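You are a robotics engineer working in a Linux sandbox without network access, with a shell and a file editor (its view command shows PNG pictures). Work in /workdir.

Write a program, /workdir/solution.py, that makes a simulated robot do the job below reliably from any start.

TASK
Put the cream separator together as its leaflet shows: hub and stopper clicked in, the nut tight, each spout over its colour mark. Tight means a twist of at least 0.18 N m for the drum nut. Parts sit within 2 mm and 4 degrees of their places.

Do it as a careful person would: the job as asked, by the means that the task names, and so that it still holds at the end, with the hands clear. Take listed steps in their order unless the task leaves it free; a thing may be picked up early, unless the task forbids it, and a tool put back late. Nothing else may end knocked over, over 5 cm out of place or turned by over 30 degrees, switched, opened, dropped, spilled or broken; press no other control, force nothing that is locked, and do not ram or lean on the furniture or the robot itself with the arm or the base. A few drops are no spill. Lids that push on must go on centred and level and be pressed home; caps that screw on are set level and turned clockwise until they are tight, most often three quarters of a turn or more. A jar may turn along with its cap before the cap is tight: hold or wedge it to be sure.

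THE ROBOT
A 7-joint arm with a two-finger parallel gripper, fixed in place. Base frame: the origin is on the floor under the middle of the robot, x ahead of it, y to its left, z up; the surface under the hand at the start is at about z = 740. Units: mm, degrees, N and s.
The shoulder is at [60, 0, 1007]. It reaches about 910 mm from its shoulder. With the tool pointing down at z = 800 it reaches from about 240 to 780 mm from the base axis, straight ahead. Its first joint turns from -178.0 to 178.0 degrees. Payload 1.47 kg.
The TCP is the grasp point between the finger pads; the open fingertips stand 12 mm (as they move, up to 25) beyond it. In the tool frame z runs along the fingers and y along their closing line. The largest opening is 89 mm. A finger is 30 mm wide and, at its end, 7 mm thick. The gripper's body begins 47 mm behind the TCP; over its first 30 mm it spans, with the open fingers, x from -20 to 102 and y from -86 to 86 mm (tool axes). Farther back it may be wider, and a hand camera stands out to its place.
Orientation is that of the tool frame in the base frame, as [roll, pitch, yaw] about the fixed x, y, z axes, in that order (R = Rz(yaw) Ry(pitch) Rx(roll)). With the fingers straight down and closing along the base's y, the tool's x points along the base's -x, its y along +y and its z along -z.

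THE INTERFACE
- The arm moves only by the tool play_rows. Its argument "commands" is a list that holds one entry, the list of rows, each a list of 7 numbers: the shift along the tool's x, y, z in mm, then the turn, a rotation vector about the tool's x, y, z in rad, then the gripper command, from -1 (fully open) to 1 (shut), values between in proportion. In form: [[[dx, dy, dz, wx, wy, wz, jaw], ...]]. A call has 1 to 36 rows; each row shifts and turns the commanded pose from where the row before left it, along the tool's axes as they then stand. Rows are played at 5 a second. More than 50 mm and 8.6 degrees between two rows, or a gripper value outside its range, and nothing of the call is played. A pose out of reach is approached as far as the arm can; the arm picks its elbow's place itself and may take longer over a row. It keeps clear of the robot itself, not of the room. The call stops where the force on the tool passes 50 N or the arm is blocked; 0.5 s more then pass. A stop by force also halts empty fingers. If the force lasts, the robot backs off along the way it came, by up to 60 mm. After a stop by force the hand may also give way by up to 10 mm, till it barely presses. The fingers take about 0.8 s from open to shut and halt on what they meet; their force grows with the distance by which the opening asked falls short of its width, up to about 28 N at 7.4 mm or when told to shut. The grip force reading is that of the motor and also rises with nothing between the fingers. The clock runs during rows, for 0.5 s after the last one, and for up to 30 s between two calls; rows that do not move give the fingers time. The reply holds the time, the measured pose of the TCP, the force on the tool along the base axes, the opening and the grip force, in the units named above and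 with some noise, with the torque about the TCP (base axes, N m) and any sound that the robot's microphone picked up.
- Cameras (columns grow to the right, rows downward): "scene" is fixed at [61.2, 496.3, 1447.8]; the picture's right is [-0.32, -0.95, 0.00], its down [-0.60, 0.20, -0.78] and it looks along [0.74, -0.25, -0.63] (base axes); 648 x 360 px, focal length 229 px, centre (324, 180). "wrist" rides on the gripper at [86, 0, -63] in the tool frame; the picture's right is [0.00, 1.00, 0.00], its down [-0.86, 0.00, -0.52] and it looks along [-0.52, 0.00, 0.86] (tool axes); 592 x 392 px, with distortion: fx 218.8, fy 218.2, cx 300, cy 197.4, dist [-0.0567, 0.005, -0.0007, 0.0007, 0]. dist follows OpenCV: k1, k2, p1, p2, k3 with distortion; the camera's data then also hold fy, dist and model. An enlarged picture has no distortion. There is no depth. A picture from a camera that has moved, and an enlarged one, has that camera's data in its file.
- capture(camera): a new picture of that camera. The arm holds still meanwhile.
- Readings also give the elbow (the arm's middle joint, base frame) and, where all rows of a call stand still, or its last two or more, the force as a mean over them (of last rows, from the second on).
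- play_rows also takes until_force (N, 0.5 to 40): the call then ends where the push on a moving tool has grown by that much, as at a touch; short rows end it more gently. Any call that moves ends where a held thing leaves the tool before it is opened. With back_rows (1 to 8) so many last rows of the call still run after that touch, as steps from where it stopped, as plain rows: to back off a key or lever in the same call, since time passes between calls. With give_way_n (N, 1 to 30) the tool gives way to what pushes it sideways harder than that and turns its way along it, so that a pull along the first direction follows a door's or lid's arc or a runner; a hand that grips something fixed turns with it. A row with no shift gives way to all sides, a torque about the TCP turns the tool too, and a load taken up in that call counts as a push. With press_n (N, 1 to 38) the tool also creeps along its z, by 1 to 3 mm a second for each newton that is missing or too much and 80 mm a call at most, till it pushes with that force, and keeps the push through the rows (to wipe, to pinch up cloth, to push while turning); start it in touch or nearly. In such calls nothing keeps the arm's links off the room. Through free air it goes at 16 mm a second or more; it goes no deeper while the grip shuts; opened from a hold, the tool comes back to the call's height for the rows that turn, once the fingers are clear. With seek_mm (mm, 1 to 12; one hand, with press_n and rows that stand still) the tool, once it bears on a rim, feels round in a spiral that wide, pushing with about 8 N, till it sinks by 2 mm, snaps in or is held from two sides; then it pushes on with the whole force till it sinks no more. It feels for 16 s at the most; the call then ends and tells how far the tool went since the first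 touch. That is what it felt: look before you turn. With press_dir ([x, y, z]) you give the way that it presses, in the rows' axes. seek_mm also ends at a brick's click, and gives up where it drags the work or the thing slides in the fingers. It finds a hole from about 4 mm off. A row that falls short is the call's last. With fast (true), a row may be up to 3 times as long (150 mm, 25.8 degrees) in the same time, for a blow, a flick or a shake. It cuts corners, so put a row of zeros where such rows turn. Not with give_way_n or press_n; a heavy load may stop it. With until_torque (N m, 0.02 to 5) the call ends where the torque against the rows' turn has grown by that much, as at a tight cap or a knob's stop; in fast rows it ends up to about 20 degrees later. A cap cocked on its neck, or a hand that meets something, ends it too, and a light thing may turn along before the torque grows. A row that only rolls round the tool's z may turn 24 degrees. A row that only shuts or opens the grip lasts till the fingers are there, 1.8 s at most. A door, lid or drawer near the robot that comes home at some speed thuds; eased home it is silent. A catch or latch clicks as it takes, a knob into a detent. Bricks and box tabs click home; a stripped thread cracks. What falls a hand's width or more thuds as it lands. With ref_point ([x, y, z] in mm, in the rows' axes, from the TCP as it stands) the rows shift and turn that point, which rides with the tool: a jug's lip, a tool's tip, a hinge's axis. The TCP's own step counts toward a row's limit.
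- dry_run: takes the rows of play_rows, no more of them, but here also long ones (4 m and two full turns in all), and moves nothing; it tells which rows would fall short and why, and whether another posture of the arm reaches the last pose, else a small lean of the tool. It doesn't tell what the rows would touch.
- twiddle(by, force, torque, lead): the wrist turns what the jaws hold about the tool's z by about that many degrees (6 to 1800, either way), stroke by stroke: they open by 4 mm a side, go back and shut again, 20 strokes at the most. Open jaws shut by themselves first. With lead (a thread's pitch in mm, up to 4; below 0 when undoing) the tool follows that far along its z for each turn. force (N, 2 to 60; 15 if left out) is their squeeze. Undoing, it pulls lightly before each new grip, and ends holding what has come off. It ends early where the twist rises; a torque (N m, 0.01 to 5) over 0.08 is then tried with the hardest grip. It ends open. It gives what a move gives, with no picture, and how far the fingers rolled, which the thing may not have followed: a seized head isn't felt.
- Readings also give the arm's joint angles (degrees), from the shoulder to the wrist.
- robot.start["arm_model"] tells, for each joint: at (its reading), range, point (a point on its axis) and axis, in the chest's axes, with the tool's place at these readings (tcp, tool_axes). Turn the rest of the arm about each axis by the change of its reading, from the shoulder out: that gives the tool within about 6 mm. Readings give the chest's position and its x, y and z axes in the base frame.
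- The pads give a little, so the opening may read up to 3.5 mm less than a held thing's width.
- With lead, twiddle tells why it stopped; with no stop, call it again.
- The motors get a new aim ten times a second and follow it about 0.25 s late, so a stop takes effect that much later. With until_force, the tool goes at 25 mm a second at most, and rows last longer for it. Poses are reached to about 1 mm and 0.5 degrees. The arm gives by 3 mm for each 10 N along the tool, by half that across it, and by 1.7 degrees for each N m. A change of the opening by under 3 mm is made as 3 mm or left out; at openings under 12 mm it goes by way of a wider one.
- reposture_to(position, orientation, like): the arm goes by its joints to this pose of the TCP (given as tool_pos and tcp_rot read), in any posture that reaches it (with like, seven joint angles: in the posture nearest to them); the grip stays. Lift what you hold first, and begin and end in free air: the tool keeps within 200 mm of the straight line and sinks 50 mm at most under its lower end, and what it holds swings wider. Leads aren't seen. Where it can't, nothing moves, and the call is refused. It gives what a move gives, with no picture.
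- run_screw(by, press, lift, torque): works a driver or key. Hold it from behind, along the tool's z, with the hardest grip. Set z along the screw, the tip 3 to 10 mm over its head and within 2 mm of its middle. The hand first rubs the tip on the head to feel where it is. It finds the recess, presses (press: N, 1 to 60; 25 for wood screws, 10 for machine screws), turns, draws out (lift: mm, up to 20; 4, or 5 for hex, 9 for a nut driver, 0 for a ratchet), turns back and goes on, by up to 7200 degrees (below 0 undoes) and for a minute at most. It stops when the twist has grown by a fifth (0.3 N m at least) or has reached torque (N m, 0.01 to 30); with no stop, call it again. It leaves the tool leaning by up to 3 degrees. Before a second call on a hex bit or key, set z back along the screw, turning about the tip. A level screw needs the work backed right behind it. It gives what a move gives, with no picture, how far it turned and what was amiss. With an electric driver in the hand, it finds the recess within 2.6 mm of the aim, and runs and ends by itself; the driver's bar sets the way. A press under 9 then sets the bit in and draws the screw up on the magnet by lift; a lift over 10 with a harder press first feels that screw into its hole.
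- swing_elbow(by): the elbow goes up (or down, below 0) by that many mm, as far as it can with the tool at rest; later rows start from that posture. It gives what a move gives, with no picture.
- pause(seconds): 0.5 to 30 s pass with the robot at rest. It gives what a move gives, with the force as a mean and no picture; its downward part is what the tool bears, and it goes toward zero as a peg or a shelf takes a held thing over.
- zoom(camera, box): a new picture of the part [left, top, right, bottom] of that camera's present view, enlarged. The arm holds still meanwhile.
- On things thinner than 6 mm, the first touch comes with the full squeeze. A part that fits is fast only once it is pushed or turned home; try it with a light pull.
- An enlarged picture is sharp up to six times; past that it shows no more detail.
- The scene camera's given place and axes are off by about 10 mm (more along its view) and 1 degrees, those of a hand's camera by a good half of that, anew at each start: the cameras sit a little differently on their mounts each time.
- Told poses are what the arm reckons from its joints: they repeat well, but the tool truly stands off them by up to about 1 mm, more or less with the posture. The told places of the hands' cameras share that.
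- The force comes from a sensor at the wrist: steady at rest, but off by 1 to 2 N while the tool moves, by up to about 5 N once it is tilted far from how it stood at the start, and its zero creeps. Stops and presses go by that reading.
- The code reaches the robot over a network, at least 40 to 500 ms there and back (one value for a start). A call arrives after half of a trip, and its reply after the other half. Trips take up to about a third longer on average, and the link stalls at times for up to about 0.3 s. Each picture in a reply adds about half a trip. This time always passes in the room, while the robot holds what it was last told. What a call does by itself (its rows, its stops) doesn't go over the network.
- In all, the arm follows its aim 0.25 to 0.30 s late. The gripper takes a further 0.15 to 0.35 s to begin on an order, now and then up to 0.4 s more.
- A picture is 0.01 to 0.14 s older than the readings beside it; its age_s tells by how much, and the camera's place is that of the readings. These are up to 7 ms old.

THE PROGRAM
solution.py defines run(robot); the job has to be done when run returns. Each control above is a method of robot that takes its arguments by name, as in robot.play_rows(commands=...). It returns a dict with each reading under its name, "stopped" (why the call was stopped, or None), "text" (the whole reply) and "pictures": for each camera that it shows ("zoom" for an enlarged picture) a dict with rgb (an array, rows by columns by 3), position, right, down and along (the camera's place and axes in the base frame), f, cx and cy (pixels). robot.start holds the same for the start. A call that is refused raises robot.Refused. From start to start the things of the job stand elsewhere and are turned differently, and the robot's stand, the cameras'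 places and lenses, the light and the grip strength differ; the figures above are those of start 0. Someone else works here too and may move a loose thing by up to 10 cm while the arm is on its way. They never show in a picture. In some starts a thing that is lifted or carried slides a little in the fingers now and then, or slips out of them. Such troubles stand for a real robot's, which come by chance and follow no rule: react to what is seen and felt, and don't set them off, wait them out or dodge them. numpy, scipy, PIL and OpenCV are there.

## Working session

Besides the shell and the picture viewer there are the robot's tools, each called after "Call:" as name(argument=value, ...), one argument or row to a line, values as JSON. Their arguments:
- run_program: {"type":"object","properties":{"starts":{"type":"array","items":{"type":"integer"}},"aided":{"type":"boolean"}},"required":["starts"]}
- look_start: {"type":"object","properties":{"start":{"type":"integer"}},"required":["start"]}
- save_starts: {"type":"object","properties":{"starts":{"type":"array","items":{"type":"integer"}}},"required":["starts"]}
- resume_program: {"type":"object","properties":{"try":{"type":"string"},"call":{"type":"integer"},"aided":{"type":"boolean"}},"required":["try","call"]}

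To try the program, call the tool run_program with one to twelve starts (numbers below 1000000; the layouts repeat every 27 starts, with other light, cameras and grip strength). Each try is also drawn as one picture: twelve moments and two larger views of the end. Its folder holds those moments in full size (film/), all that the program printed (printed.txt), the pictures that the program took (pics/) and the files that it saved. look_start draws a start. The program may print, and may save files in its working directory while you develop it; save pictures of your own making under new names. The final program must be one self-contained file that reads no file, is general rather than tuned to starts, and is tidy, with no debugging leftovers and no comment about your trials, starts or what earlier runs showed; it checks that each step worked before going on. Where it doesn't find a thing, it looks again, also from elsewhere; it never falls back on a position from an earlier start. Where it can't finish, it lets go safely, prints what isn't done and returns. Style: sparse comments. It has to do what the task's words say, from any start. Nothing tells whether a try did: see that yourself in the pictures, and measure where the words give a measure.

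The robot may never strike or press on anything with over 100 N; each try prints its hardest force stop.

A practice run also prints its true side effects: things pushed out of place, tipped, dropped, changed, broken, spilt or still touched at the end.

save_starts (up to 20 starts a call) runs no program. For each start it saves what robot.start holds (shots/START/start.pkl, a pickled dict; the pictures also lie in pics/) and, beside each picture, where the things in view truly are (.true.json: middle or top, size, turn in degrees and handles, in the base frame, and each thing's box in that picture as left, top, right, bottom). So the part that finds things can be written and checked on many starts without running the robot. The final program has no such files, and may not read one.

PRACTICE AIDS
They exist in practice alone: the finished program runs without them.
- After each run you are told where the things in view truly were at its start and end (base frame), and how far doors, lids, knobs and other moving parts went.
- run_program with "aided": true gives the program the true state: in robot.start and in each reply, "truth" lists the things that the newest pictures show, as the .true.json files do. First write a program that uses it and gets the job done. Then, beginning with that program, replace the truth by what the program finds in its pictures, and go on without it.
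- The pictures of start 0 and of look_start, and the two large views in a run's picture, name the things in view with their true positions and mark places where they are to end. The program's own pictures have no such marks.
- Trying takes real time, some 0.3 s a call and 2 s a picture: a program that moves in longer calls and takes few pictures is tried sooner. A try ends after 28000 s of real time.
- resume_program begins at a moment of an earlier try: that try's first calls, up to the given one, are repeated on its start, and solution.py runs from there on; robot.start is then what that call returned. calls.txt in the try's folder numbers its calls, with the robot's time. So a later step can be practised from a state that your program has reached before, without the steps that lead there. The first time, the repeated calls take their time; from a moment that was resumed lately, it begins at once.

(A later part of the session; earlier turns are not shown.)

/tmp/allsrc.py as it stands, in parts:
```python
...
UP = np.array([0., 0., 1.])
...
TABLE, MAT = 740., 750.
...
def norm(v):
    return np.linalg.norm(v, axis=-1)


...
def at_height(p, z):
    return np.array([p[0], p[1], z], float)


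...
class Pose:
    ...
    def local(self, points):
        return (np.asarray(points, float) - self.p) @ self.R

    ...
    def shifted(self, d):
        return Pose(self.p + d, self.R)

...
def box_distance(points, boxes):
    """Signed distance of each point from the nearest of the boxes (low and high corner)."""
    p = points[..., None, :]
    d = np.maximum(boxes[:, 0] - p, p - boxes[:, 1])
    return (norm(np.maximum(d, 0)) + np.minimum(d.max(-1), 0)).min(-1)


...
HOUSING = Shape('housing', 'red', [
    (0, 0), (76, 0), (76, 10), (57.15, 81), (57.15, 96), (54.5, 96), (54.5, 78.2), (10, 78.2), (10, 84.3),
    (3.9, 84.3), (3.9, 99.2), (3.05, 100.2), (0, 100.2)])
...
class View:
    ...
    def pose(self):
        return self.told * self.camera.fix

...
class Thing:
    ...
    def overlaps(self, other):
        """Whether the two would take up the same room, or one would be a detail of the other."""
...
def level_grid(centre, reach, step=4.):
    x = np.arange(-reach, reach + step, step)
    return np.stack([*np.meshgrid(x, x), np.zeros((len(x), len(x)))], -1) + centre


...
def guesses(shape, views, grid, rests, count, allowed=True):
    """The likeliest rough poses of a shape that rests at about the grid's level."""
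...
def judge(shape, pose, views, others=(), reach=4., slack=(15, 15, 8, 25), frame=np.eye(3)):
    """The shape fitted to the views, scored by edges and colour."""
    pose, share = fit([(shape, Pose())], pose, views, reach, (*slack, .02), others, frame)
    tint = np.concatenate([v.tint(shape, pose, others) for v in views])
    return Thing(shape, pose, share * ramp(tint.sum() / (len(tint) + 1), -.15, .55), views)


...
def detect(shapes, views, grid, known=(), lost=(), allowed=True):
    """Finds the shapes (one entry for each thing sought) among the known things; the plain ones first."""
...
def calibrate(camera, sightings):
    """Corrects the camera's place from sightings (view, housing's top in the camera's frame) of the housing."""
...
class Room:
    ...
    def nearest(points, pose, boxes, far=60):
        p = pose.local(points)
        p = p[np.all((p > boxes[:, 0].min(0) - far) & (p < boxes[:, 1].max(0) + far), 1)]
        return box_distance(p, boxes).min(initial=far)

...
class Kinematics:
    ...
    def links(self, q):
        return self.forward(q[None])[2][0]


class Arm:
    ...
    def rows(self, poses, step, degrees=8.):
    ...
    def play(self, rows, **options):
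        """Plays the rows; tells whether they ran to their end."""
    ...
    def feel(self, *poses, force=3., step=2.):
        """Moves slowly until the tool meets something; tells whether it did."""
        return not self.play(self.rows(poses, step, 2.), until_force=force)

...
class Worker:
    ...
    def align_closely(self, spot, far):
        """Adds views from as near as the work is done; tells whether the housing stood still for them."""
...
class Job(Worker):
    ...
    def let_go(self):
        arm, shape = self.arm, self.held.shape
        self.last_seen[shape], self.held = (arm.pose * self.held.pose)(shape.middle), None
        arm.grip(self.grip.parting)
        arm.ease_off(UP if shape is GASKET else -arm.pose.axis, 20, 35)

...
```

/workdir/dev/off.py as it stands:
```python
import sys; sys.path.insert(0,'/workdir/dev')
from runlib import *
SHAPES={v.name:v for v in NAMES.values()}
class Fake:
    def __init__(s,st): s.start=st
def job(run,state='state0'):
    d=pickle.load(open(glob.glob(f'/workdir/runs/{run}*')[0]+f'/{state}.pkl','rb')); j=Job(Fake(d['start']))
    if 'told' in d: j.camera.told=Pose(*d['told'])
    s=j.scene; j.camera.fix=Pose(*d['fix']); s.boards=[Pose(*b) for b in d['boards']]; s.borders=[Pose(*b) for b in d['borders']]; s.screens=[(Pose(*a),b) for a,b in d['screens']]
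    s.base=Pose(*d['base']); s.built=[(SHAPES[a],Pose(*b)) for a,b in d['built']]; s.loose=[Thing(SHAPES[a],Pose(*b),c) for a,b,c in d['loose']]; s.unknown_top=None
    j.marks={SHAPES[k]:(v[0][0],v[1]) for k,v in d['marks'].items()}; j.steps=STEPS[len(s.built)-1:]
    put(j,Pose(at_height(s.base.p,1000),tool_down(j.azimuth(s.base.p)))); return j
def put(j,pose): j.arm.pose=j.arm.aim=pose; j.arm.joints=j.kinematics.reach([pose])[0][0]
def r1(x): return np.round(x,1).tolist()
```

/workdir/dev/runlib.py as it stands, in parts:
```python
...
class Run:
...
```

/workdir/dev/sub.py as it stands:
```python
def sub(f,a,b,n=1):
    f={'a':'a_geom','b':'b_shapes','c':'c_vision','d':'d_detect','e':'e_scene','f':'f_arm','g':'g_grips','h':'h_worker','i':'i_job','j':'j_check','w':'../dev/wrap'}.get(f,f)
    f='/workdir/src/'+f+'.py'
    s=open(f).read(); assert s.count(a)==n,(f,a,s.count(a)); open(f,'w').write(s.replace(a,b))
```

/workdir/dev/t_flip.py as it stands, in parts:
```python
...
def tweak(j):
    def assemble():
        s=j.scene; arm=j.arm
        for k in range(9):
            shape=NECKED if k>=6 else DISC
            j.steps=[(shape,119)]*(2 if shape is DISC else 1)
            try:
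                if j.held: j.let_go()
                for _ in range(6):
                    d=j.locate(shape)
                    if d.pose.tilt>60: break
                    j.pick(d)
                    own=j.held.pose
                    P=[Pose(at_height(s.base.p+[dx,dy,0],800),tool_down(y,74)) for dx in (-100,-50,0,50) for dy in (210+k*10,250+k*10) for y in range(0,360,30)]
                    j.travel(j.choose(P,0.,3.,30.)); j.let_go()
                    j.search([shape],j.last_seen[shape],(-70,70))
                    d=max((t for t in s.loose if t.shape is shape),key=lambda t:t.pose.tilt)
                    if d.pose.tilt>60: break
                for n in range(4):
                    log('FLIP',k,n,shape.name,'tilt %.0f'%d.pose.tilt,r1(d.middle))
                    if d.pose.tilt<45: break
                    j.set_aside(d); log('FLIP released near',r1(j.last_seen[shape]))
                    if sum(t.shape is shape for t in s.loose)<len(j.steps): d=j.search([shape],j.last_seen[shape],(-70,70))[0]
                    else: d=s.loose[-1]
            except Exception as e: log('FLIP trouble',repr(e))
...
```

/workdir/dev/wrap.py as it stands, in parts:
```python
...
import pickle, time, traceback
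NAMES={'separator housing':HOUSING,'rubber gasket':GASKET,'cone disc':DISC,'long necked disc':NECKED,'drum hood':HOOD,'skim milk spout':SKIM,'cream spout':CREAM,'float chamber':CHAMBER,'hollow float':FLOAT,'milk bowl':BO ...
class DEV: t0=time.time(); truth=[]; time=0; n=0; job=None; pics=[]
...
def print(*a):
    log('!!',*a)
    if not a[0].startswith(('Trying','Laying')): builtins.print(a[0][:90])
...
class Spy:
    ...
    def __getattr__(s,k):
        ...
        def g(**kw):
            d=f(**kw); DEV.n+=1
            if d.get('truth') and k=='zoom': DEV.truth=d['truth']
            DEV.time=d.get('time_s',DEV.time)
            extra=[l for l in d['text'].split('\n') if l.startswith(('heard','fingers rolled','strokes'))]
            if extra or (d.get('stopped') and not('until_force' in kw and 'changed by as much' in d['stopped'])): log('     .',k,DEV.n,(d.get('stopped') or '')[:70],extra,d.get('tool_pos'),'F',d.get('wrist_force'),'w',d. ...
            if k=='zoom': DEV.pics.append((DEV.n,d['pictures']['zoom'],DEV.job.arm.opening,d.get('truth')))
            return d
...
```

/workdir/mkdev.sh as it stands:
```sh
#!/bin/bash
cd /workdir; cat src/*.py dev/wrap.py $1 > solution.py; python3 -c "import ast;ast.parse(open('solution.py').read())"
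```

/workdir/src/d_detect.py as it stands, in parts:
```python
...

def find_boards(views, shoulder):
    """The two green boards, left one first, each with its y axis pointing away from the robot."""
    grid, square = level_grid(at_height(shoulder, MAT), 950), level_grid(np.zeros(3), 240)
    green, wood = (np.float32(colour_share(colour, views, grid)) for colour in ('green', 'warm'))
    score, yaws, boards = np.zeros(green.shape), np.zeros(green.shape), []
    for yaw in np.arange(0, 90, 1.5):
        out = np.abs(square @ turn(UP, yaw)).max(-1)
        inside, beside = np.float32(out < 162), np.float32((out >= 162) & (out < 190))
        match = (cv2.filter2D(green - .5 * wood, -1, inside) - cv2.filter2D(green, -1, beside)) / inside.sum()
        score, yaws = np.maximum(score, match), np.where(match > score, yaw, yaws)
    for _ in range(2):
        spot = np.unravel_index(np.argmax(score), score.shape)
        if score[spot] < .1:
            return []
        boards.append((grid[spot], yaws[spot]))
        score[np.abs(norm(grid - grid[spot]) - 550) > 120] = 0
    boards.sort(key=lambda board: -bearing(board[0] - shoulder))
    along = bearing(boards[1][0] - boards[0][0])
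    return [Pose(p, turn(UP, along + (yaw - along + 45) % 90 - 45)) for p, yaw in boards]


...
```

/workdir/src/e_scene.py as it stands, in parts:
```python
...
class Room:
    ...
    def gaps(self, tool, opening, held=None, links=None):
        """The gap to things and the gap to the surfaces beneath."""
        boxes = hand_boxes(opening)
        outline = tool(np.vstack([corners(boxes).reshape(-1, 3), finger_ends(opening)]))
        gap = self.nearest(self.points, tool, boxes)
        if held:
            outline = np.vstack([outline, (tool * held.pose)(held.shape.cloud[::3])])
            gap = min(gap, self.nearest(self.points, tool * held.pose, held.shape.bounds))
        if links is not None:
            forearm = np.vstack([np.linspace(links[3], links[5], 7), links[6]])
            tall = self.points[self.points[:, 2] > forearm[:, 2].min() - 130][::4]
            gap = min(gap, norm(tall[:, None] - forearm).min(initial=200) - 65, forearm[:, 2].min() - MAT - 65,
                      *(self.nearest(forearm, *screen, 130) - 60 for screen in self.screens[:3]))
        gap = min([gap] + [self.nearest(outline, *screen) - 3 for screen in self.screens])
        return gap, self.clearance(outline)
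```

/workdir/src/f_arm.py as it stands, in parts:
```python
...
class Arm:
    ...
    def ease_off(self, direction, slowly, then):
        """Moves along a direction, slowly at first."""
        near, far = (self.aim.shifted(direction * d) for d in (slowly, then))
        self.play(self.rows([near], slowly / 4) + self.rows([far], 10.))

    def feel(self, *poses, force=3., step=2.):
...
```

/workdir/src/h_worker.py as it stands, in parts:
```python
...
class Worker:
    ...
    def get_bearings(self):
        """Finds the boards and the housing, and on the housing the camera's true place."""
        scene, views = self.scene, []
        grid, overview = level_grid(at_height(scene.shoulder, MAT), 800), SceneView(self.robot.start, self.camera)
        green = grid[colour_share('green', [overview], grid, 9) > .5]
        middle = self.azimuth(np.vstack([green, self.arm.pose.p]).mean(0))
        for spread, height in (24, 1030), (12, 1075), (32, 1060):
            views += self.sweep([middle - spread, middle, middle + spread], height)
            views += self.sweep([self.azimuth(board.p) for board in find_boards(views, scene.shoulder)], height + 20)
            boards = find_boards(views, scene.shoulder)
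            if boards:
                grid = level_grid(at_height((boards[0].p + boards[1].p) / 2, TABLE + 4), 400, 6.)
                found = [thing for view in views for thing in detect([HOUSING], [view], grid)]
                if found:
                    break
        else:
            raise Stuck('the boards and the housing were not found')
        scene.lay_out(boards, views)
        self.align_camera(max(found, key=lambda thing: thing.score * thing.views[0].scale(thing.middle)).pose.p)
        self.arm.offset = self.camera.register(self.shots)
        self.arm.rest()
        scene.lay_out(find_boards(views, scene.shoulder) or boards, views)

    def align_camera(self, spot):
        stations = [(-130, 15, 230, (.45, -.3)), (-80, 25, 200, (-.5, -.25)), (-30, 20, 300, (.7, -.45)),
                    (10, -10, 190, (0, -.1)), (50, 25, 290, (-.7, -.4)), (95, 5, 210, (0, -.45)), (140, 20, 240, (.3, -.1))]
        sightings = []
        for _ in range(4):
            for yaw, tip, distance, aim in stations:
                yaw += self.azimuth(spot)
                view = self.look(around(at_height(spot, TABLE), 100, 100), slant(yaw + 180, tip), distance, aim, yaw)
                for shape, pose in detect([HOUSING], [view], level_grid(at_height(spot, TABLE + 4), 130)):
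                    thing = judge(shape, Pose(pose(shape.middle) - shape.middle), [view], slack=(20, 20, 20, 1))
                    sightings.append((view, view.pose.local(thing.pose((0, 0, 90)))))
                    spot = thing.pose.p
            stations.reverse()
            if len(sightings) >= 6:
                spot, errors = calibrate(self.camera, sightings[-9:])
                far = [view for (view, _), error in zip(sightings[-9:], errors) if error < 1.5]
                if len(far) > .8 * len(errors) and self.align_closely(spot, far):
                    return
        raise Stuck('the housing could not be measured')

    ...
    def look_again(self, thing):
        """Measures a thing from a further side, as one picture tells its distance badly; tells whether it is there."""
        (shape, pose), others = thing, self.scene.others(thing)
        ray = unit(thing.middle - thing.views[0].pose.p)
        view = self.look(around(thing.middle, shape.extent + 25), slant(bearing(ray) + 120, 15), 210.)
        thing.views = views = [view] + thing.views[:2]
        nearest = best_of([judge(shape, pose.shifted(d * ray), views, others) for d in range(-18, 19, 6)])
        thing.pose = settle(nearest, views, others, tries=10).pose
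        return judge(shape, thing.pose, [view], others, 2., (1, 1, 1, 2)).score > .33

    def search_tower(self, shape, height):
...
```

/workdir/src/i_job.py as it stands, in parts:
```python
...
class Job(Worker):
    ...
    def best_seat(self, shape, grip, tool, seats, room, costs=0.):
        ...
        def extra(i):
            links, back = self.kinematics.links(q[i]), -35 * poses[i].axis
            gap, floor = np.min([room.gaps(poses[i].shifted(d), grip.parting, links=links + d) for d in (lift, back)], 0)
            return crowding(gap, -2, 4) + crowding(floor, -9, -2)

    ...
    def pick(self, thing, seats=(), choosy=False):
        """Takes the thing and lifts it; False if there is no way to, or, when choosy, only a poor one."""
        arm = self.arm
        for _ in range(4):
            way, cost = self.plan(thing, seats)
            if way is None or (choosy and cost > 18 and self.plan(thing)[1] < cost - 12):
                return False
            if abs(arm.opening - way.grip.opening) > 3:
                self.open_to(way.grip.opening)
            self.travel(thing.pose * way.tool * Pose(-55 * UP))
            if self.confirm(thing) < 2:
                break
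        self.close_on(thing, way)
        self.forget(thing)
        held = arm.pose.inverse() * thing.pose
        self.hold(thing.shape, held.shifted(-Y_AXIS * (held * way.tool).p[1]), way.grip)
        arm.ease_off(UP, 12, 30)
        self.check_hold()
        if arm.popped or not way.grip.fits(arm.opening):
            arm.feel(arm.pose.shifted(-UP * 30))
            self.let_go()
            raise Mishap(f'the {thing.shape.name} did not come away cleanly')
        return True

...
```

```bash
cd /workdir && grep -n "ease_off" src/*.py && cat > /tmp/e.py <<'E'
from sub import sub
sub('d','''def find_boards(views, shoulder):''','''def find_housing(view, spot, reach):
    """The housing as one picture shows it, at any height, as the camera's own place is not known yet; a list of one or none."""
    things = [guess for z in (-28, -4, 20)
              for guess in guesses(HOUSING, [view], level_grid(at_height(spot, TABLE + z), reach, 3 + reach / 130), (0,), 2)]
    for near in (5., 3.):
        things = [judge(HOUSING, thing.pose, [view], (), near, (20, 20, 20, 1)) for thing in things]
    return sorted((thing for thing in things if thing.score > .3), key=lambda thing: thing.score)[-1:]


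def find_boards(views, shoulder):''')
sub('h','''                grid = level_grid(at_height((boards[0].p + boards[1].p) / 2, TABLE + 4), 400, 6.)
                found = [thing for view in views for thing in detect([HOUSING], [view], grid)]
''','''                found = [thing for view in views for thing in find_housing(view, (boards[0].p + boards[1].p) / 2, 400)]
''')
sub('h','''                for shape, pose in detect([HOUSING], [view], level_grid(at_height(spot, TABLE + 4), 130)):
                    thing = judge(shape, Pose(pose(shape.middle) - shape.middle), [view], slack=(20, 20, 20, 1))
''','''                for thing in find_housing(view, spot, 130):
''')
sub('h','''        for _ in range(4):
            for yaw, tip, distance, aim in stations:''','''        for _ in range(6):
            for yaw, tip, distance, aim in stations:''')
sub('h','''                if len(far) > .8 * len(errors) and self.align_closely(spot, far):
                    return
''','''                if len(far) > .8 * len(errors):
                    if self.align_closely(spot, far):
                        return
                    sightings = []
''')
sub('h','''        return judge(shape, thing.pose, [view], others, 2., (1, 1, 1, 2)).score > .33
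''','''        twice = any(other.shape is shape and thing.overlaps(other) for other in others)
        return not twice and judge(shape, thing.pose, [view], others, 2., (1, 1, 1, 2)).score > .33
''')
sub('f','''        """Moves along a direction, slowly at first."""
        near, far = (self.aim.shifted(direction * d) for d in (slowly, then))
        self.play(self.rows([near], slowly / 4) + self.rows([far], 10.))
''','''        """Moves along a direction, one stretch slowly and then a further one."""
        first, second = (self.aim.shifted(direction * d) for d in (slowly, then))
        self.play(self.rows([first], slowly / 4) + self.rows([second], 10.))
''')
sub('i','''            arm.feel(arm.pose.shifted(-UP * 30))
            self.let_go()''','''            arm.feel(arm.pose.shifted(-UP * 42))
            self.let_go()''')
sub('i','-35 * poses[i].axis','-55 * poses[i].axis')
sub('e','''            forearm = np.vstack([np.linspace(links[3], links[5], 7), links[6]])
            tall = self.points[self.points[:, 2] > forearm[:, 2].min() - 130][::4]
            gap = min(gap, norm(tall[:, None] - forearm).min(initial=200) - 65, forearm[:, 2].min() - MAT - 65,
                      *(self.nearest(forearm, *screen, 130) - 60 for screen in self.screens[:3]))
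''','''            forearm, girth = np.vstack([np.linspace(links[3], links[5], 7), links[6]]), np.r_[[65] * 5, 75, 85, 60]
            tall = self.points[self.points[:, 2] > forearm[:, 2].min() - 150][::4]
            gap = min(gap, (norm(tall[:, None] - forearm) - girth).min(initial=100), (forearm[:, 2] - girth).min() - MAT,
                      *((box_distance(pose.local(forearm), boxes) - girth + 5).min() for pose, boxes in self.screens[:3]))
''')
sub('w',"""'w',d.get('grip_width'))
""","""'w',d.get('grip_width'),d.get('joint angles') if 'blocked' in (d.get('stopped') or '') else '')
""")
E
./py /tmp/e.py; ./mkdev.sh; cat > /tmp/t.py <<'E'
from off import *
import sys
for name in ('064_start34','064_start17','064_start26','063_start19','063_start24','061_start7'):
    r=Run(name); ks=sorted(r.pics); fix=r.cam.fix; r.cam.fix=Pose()
    tr=[t for k in ks for t in r.pics[k][2] or [] if t['name']=='separator housing'][0]; c=np.array(tr['centre'])-[0,0,50]
    out=[]; t0=time.time()
    for k in ks[:5]:
        f=find_housing(r[k],c+[80,60,0],400); out.append('%.2f%s'%(f[0].score,(f[0].pose.p-c).round().astype(int).tolist()) if f else '-')
    t1=time.time(); out.append('|'); S=[]
    for k in ks[5:12]:
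        f=find_housing(r[k],c+[30,20,0],130); out.append('%.2f%s'%(f[0].score,(f[0].pose.p-c).round().astype(int).tolist()) if f else '-')
        if f: S.append((r[k],r[k].pose.local(f[0].pose((0,0,90)))))
    spot,e=calibrate(r.cam,S)
    print(name,r1(fix.p),' '.join(out).replace(', ',','),'%.0fs %.0fs'%(t1-t0,time.time()-t1),'\n   ->',r1(r.cam.fix.p),r1(spot-c),r1(e))
E
./py /tmp/t.py
```

```text
src/f_arm.py:119:    def ease_off(self, direction, slowly, then):
src/i_job.py:174:        arm.ease_off(UP, 12, 30)
src/i_job.py:227:        arm.ease_off(UP, 12, 40)
src/i_job.py:297:        arm.ease_off(UP if shape is GASKET else -arm.pose.axis, 20, 35)
src/i_job.py:535:        arm.ease_off(UP, 20, 45)
src/i_job.py:564:        arm.ease_off(UP, 16, 40)
src/i_job.py:608:        arm.ease_off(-pose.axis, 20, 50)
064_start34 [-4.4, 2.0, -15.3] 0.50[4,0,-20] 0.47[1,1,-19] 0.45[7,-1,-21] 0.45[8,-3,-24] 0.49[1,3,-18] | 0.60[-3,6,-14] 0.57[-3,-5,-14] 0.57[-9,-1,-13] 0.61[3,0,-15] 0.52[10,-1,-13] 0.64[8,0,-14] 0.65[6,2,-15] 1s 2s 
   -> [-4.3, 3.5, -14.6] [0.8, -0.8, -0.3] [0.2, 0.1, 0.2, 0.3, 0.2, 0.2, 0.2]
064_start17 [-0.3, -3.2, -2.9] 0.49[2,-1,-19] 0.44[4,-5,-9] 0.33[-8,-3,0] 0.43[4,-5,-9] 0.52[-4,11,-14] | 0.66[2,6,-2] 0.61[-5,4,-2] 0.49[-6,-2,-6] 0.51[-3,-2,-9] 0.55[5,0,0] 0.66[3,-2,-1] 0.62[5,0,-2] 1s 2s 
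   -> [-0.4, -2.0, -2.5] [-0.2, 1.0, -0.9] [0.0, 0.4, 1.7, 1.8, 0.2, 0.2, 0.1]
064_start26 [2.1, 0.2, -6.1] 0.49[-3,5,-17] 0.50[0,0,-9] 0.52[5,-2,-9] 0.45[-10,6,8] 0.52[-4,3,-16] | 0.69[1,4,-6] 0.57[-8,4,-9] 0.59[-3,2,-5] 0.68[0,2,-7] 0.55[2,-7,-8] 0.68[1,-1,-6] 0.67[2,0,-6] 1s 2s 
   -> [2.8, 1.0, -6.5] [-0.4, 0.8, -0.6] [0.2, 0.7, 0.1, 0.3, 0.6, 0.4, 0.2]
063_start19 [9.7, 4.6, -5.4] - 0.40[-2,3,-12] 0.52[0,7,-10] - - | 0.66[0,-6,-7] 0.57[1,7,-8] 0.46[-1,1,-12] 0.58[-5,10,-7] 0.51[-10,-3,-8] 0.61[-10,-2,-8] 0.58[-9,-2,-7] 1s 2s 
   -> [8.8, 6.2, -5.7] [-2.2, -0.1, -0.6] [0.2, 0.2, 1.9, 0.3, 0.3, 0.2, 0.1]
063_start24 [-2.8, -3.0, 5.8] 0.40[-2,-2,-4] 0.37[-4,-6,-4] 0.41[-4,4,-1] 0.42[-3,14,-2] 0.36[-9,6,10] | 0.59[0,1,4] 0.55[1,1,7] 0.57[1,2,4] 0.56[-2,-2,4] 0.48[-1,2,8] 0.62[-1,0,6] 0.53[0,-1,5] 1s 2s 
   -> [-2.9, -3.4, 5.0] [-0.4, 0.7, -0.5] [0.3, 0.2, 0.2, 0.3, 0.4, 0.2, 0.1]
061_start7 [3.0, -3.6, -6.3] 0.53[-4,-2,-15] 0.50[-8,8,-15] 0.48[-2,-4,-11] 0.49[-1,-5,-11] 0.50[-5,11,-15] | 0.65[4,7,-5] 0.58[-6,2,-5] 0.60[-8,4,-3] 0.63[-4,-4,-7] 0.47[4,-10,-6] 0.66[4,-6,-4] 0.63[7,-4,-5] 1s 2s 
   -> [3.1, -2.6, -6.9] [0.2, -0.1, -0.5] [0.1, 0.1, 0.2, 0.2, 0.8, 0.3, 0.1]
```

```bash
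cd /workdir && wc -l src/*.py && ls runs | tail -20 && cat dev/why.py && cat dev/off.py
```

```text
   133 src/a_geom.py
   160 src/b_shapes.py
   264 src/c_vision.py
   270 src/d_detect.py
   139 src/e_scene.py
   145 src/f_arm.py
   117 src/g_grips.py
   344 src/h_worker.py
   769 src/i_job.py
  2341 total
061_start6
061_start7
061_start8
062_start16
063_start16
063_start17
063_start19
063_start21
063_start22
063_start24
063_start25
063_start26
064_start17
064_start26
064_start32
064_start34
064_start37
064_start43
064_start49
064_start50
from off import *
def why(j,thing,top=6):
    ways,room,cloud=grasps(thing),Room(j.scene,thing),thing.cloud
    sunk=room.clearance(cloud,box_distance)
    print(thing.shape.name,r1(thing.middle),'tilt %.0f az %.0f'%(thing.pose.tilt,wrap(bearing(thing.pose.axis)-j.azimuth(thing.middle))),'clear %.1f'%sunk,'near',[(o.shape.name,on) for o,on in j.in_the_way(thing)])
    sunk=max(sunk,-2)*(sunk<2.5)
    tools=[thing.pose*w.tool for w in ways]; q,costs=j.effort(tools,[t.shifted(UP*50) for t in tools],[t.shifted(-55*t.axis) for t in tools]); rows=[]
    for i,w in enumerate(ways):
        if not np.isfinite(costs[i]): continue
        g=w.grip; s=tools[i]; t=s.shifted(s.axis*(finger_tip(g.width)-finger_tip(g.opening))); L=j.kinematics.links(q[i])
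        gap=room.gaps(t,g.opening,links=L)[0]; own=Room.nearest(cloud,t,hand_boxes(g.opening)); back=min(min(room.gaps(t.shifted(-d*t.axis),g.opening)) for d in (25,55))
        floor=min(room.floor(s,g.width),*(room.floor(t.shifted(-d*t.axis),g.opening) for d in (0,5,10,16))); own2=Room.nearest(cloud,s,hand_boxes(g.width)); gap2=room.gaps(s,g.width)[0]
        f=floor-sunk+(1.6 if g.shallow else .5)
        rows.append((min(gap,f,own-1,back,own2+2.5,gap2+2),'gap %.1f (no arm %.1f, shut %.1f) floor %.1f own %.1f/%.1f back %.1f lean %.0f tilt %.0f w %g h %g reach %g'%(gap,room.gaps(t,g.opening)[0],gap2,floor,own,own2,back,angle(w.tool.axis,-UP),angle(t.axis,-UP),g.width,g.height,w.reach)))
    rows.sort(key=lambda r:-r[0]); print(len(ways),'ways',len(rows),'reachable',sum(r[0]>0 for r in rows),'free')
    for r in rows[:top]: print('  ',r[1])
def plans(j,only=None):
    for t in j.scene.loose:
        if only and t.shape not in only: continue
        h=dict(STEPS)[t.shape]; t0=time.time()
        if t.shape.has_chute: j.marks.setdefault(t.shape,(j.scene.base.p,j.azimuth(j.scene.base.p)+180+(45 if t.shape is CREAM else -45)))
        seats=[j.seat(t.shape,h)*Pose(R=turn(UP,y)) for y in range(0,360,360 if t.shape.has_chute else 20)]
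        o=[]
        for s in (seats,()):
            w,c=j.plan(t,s); o.append('None' if w is None else '%.0f w%g lean %.0f reach %g'%(c,w.grip.width,angle(w.tool.axis,-UP),w.reach))
            if w is not None and c<12: break
        print('  ',t.shape.name,'tilt %.0f'%t.pose.tilt,' | '.join(o),'%.1fs'%(time.time()-t0))
import sys; sys.path.insert(0,'/workdir/dev')
from runlib import *
SHAPES={v.name:v for v in NAMES.values()}
class Fake:
    def __init__(s,st): s.start=st
def job(run,state='state0'):
    d=pickle.load(open(glob.glob(f'/workdir/runs/{run}*')[0]+f'/{state}.pkl','rb')); j=Job(Fake(d['start']))
    if 'told' in d: j.camera.told=Pose(*d['told'])
    s=j.scene; j.camera.fix=Pose(*d['fix']); s.boards=[Pose(*b) for b in d['boards']]; s.borders=[Pose(*b) for b in d['borders']]; s.screens=[(Pose(*a),b) for a,b in d['screens']]
    s.base=Pose(*d['base']); s.built=[(SHAPES[a],Pose(*b)) for a,b in d['built']]; s.loose=[Thing(SHAPES[a],Pose(*b),c) for a,b,c in d['loose']]; s.unknown_top=None
    j.marks={SHAPES[k]:(v[0][0],v[1]) for k,v in d['marks'].items()}; j.steps=STEPS[len(s.built)-1:]
    put(j,Pose(at_height(s.base.p,1000),tool_down(j.azimuth(s.base.p)))); return j
def put(j,pose): j.arm.pose=j.arm.aim=pose; j.arm.joints=j.kinematics.reach([pose])[0][0]
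def r1(x): return np.round(x,1).tolist()
```

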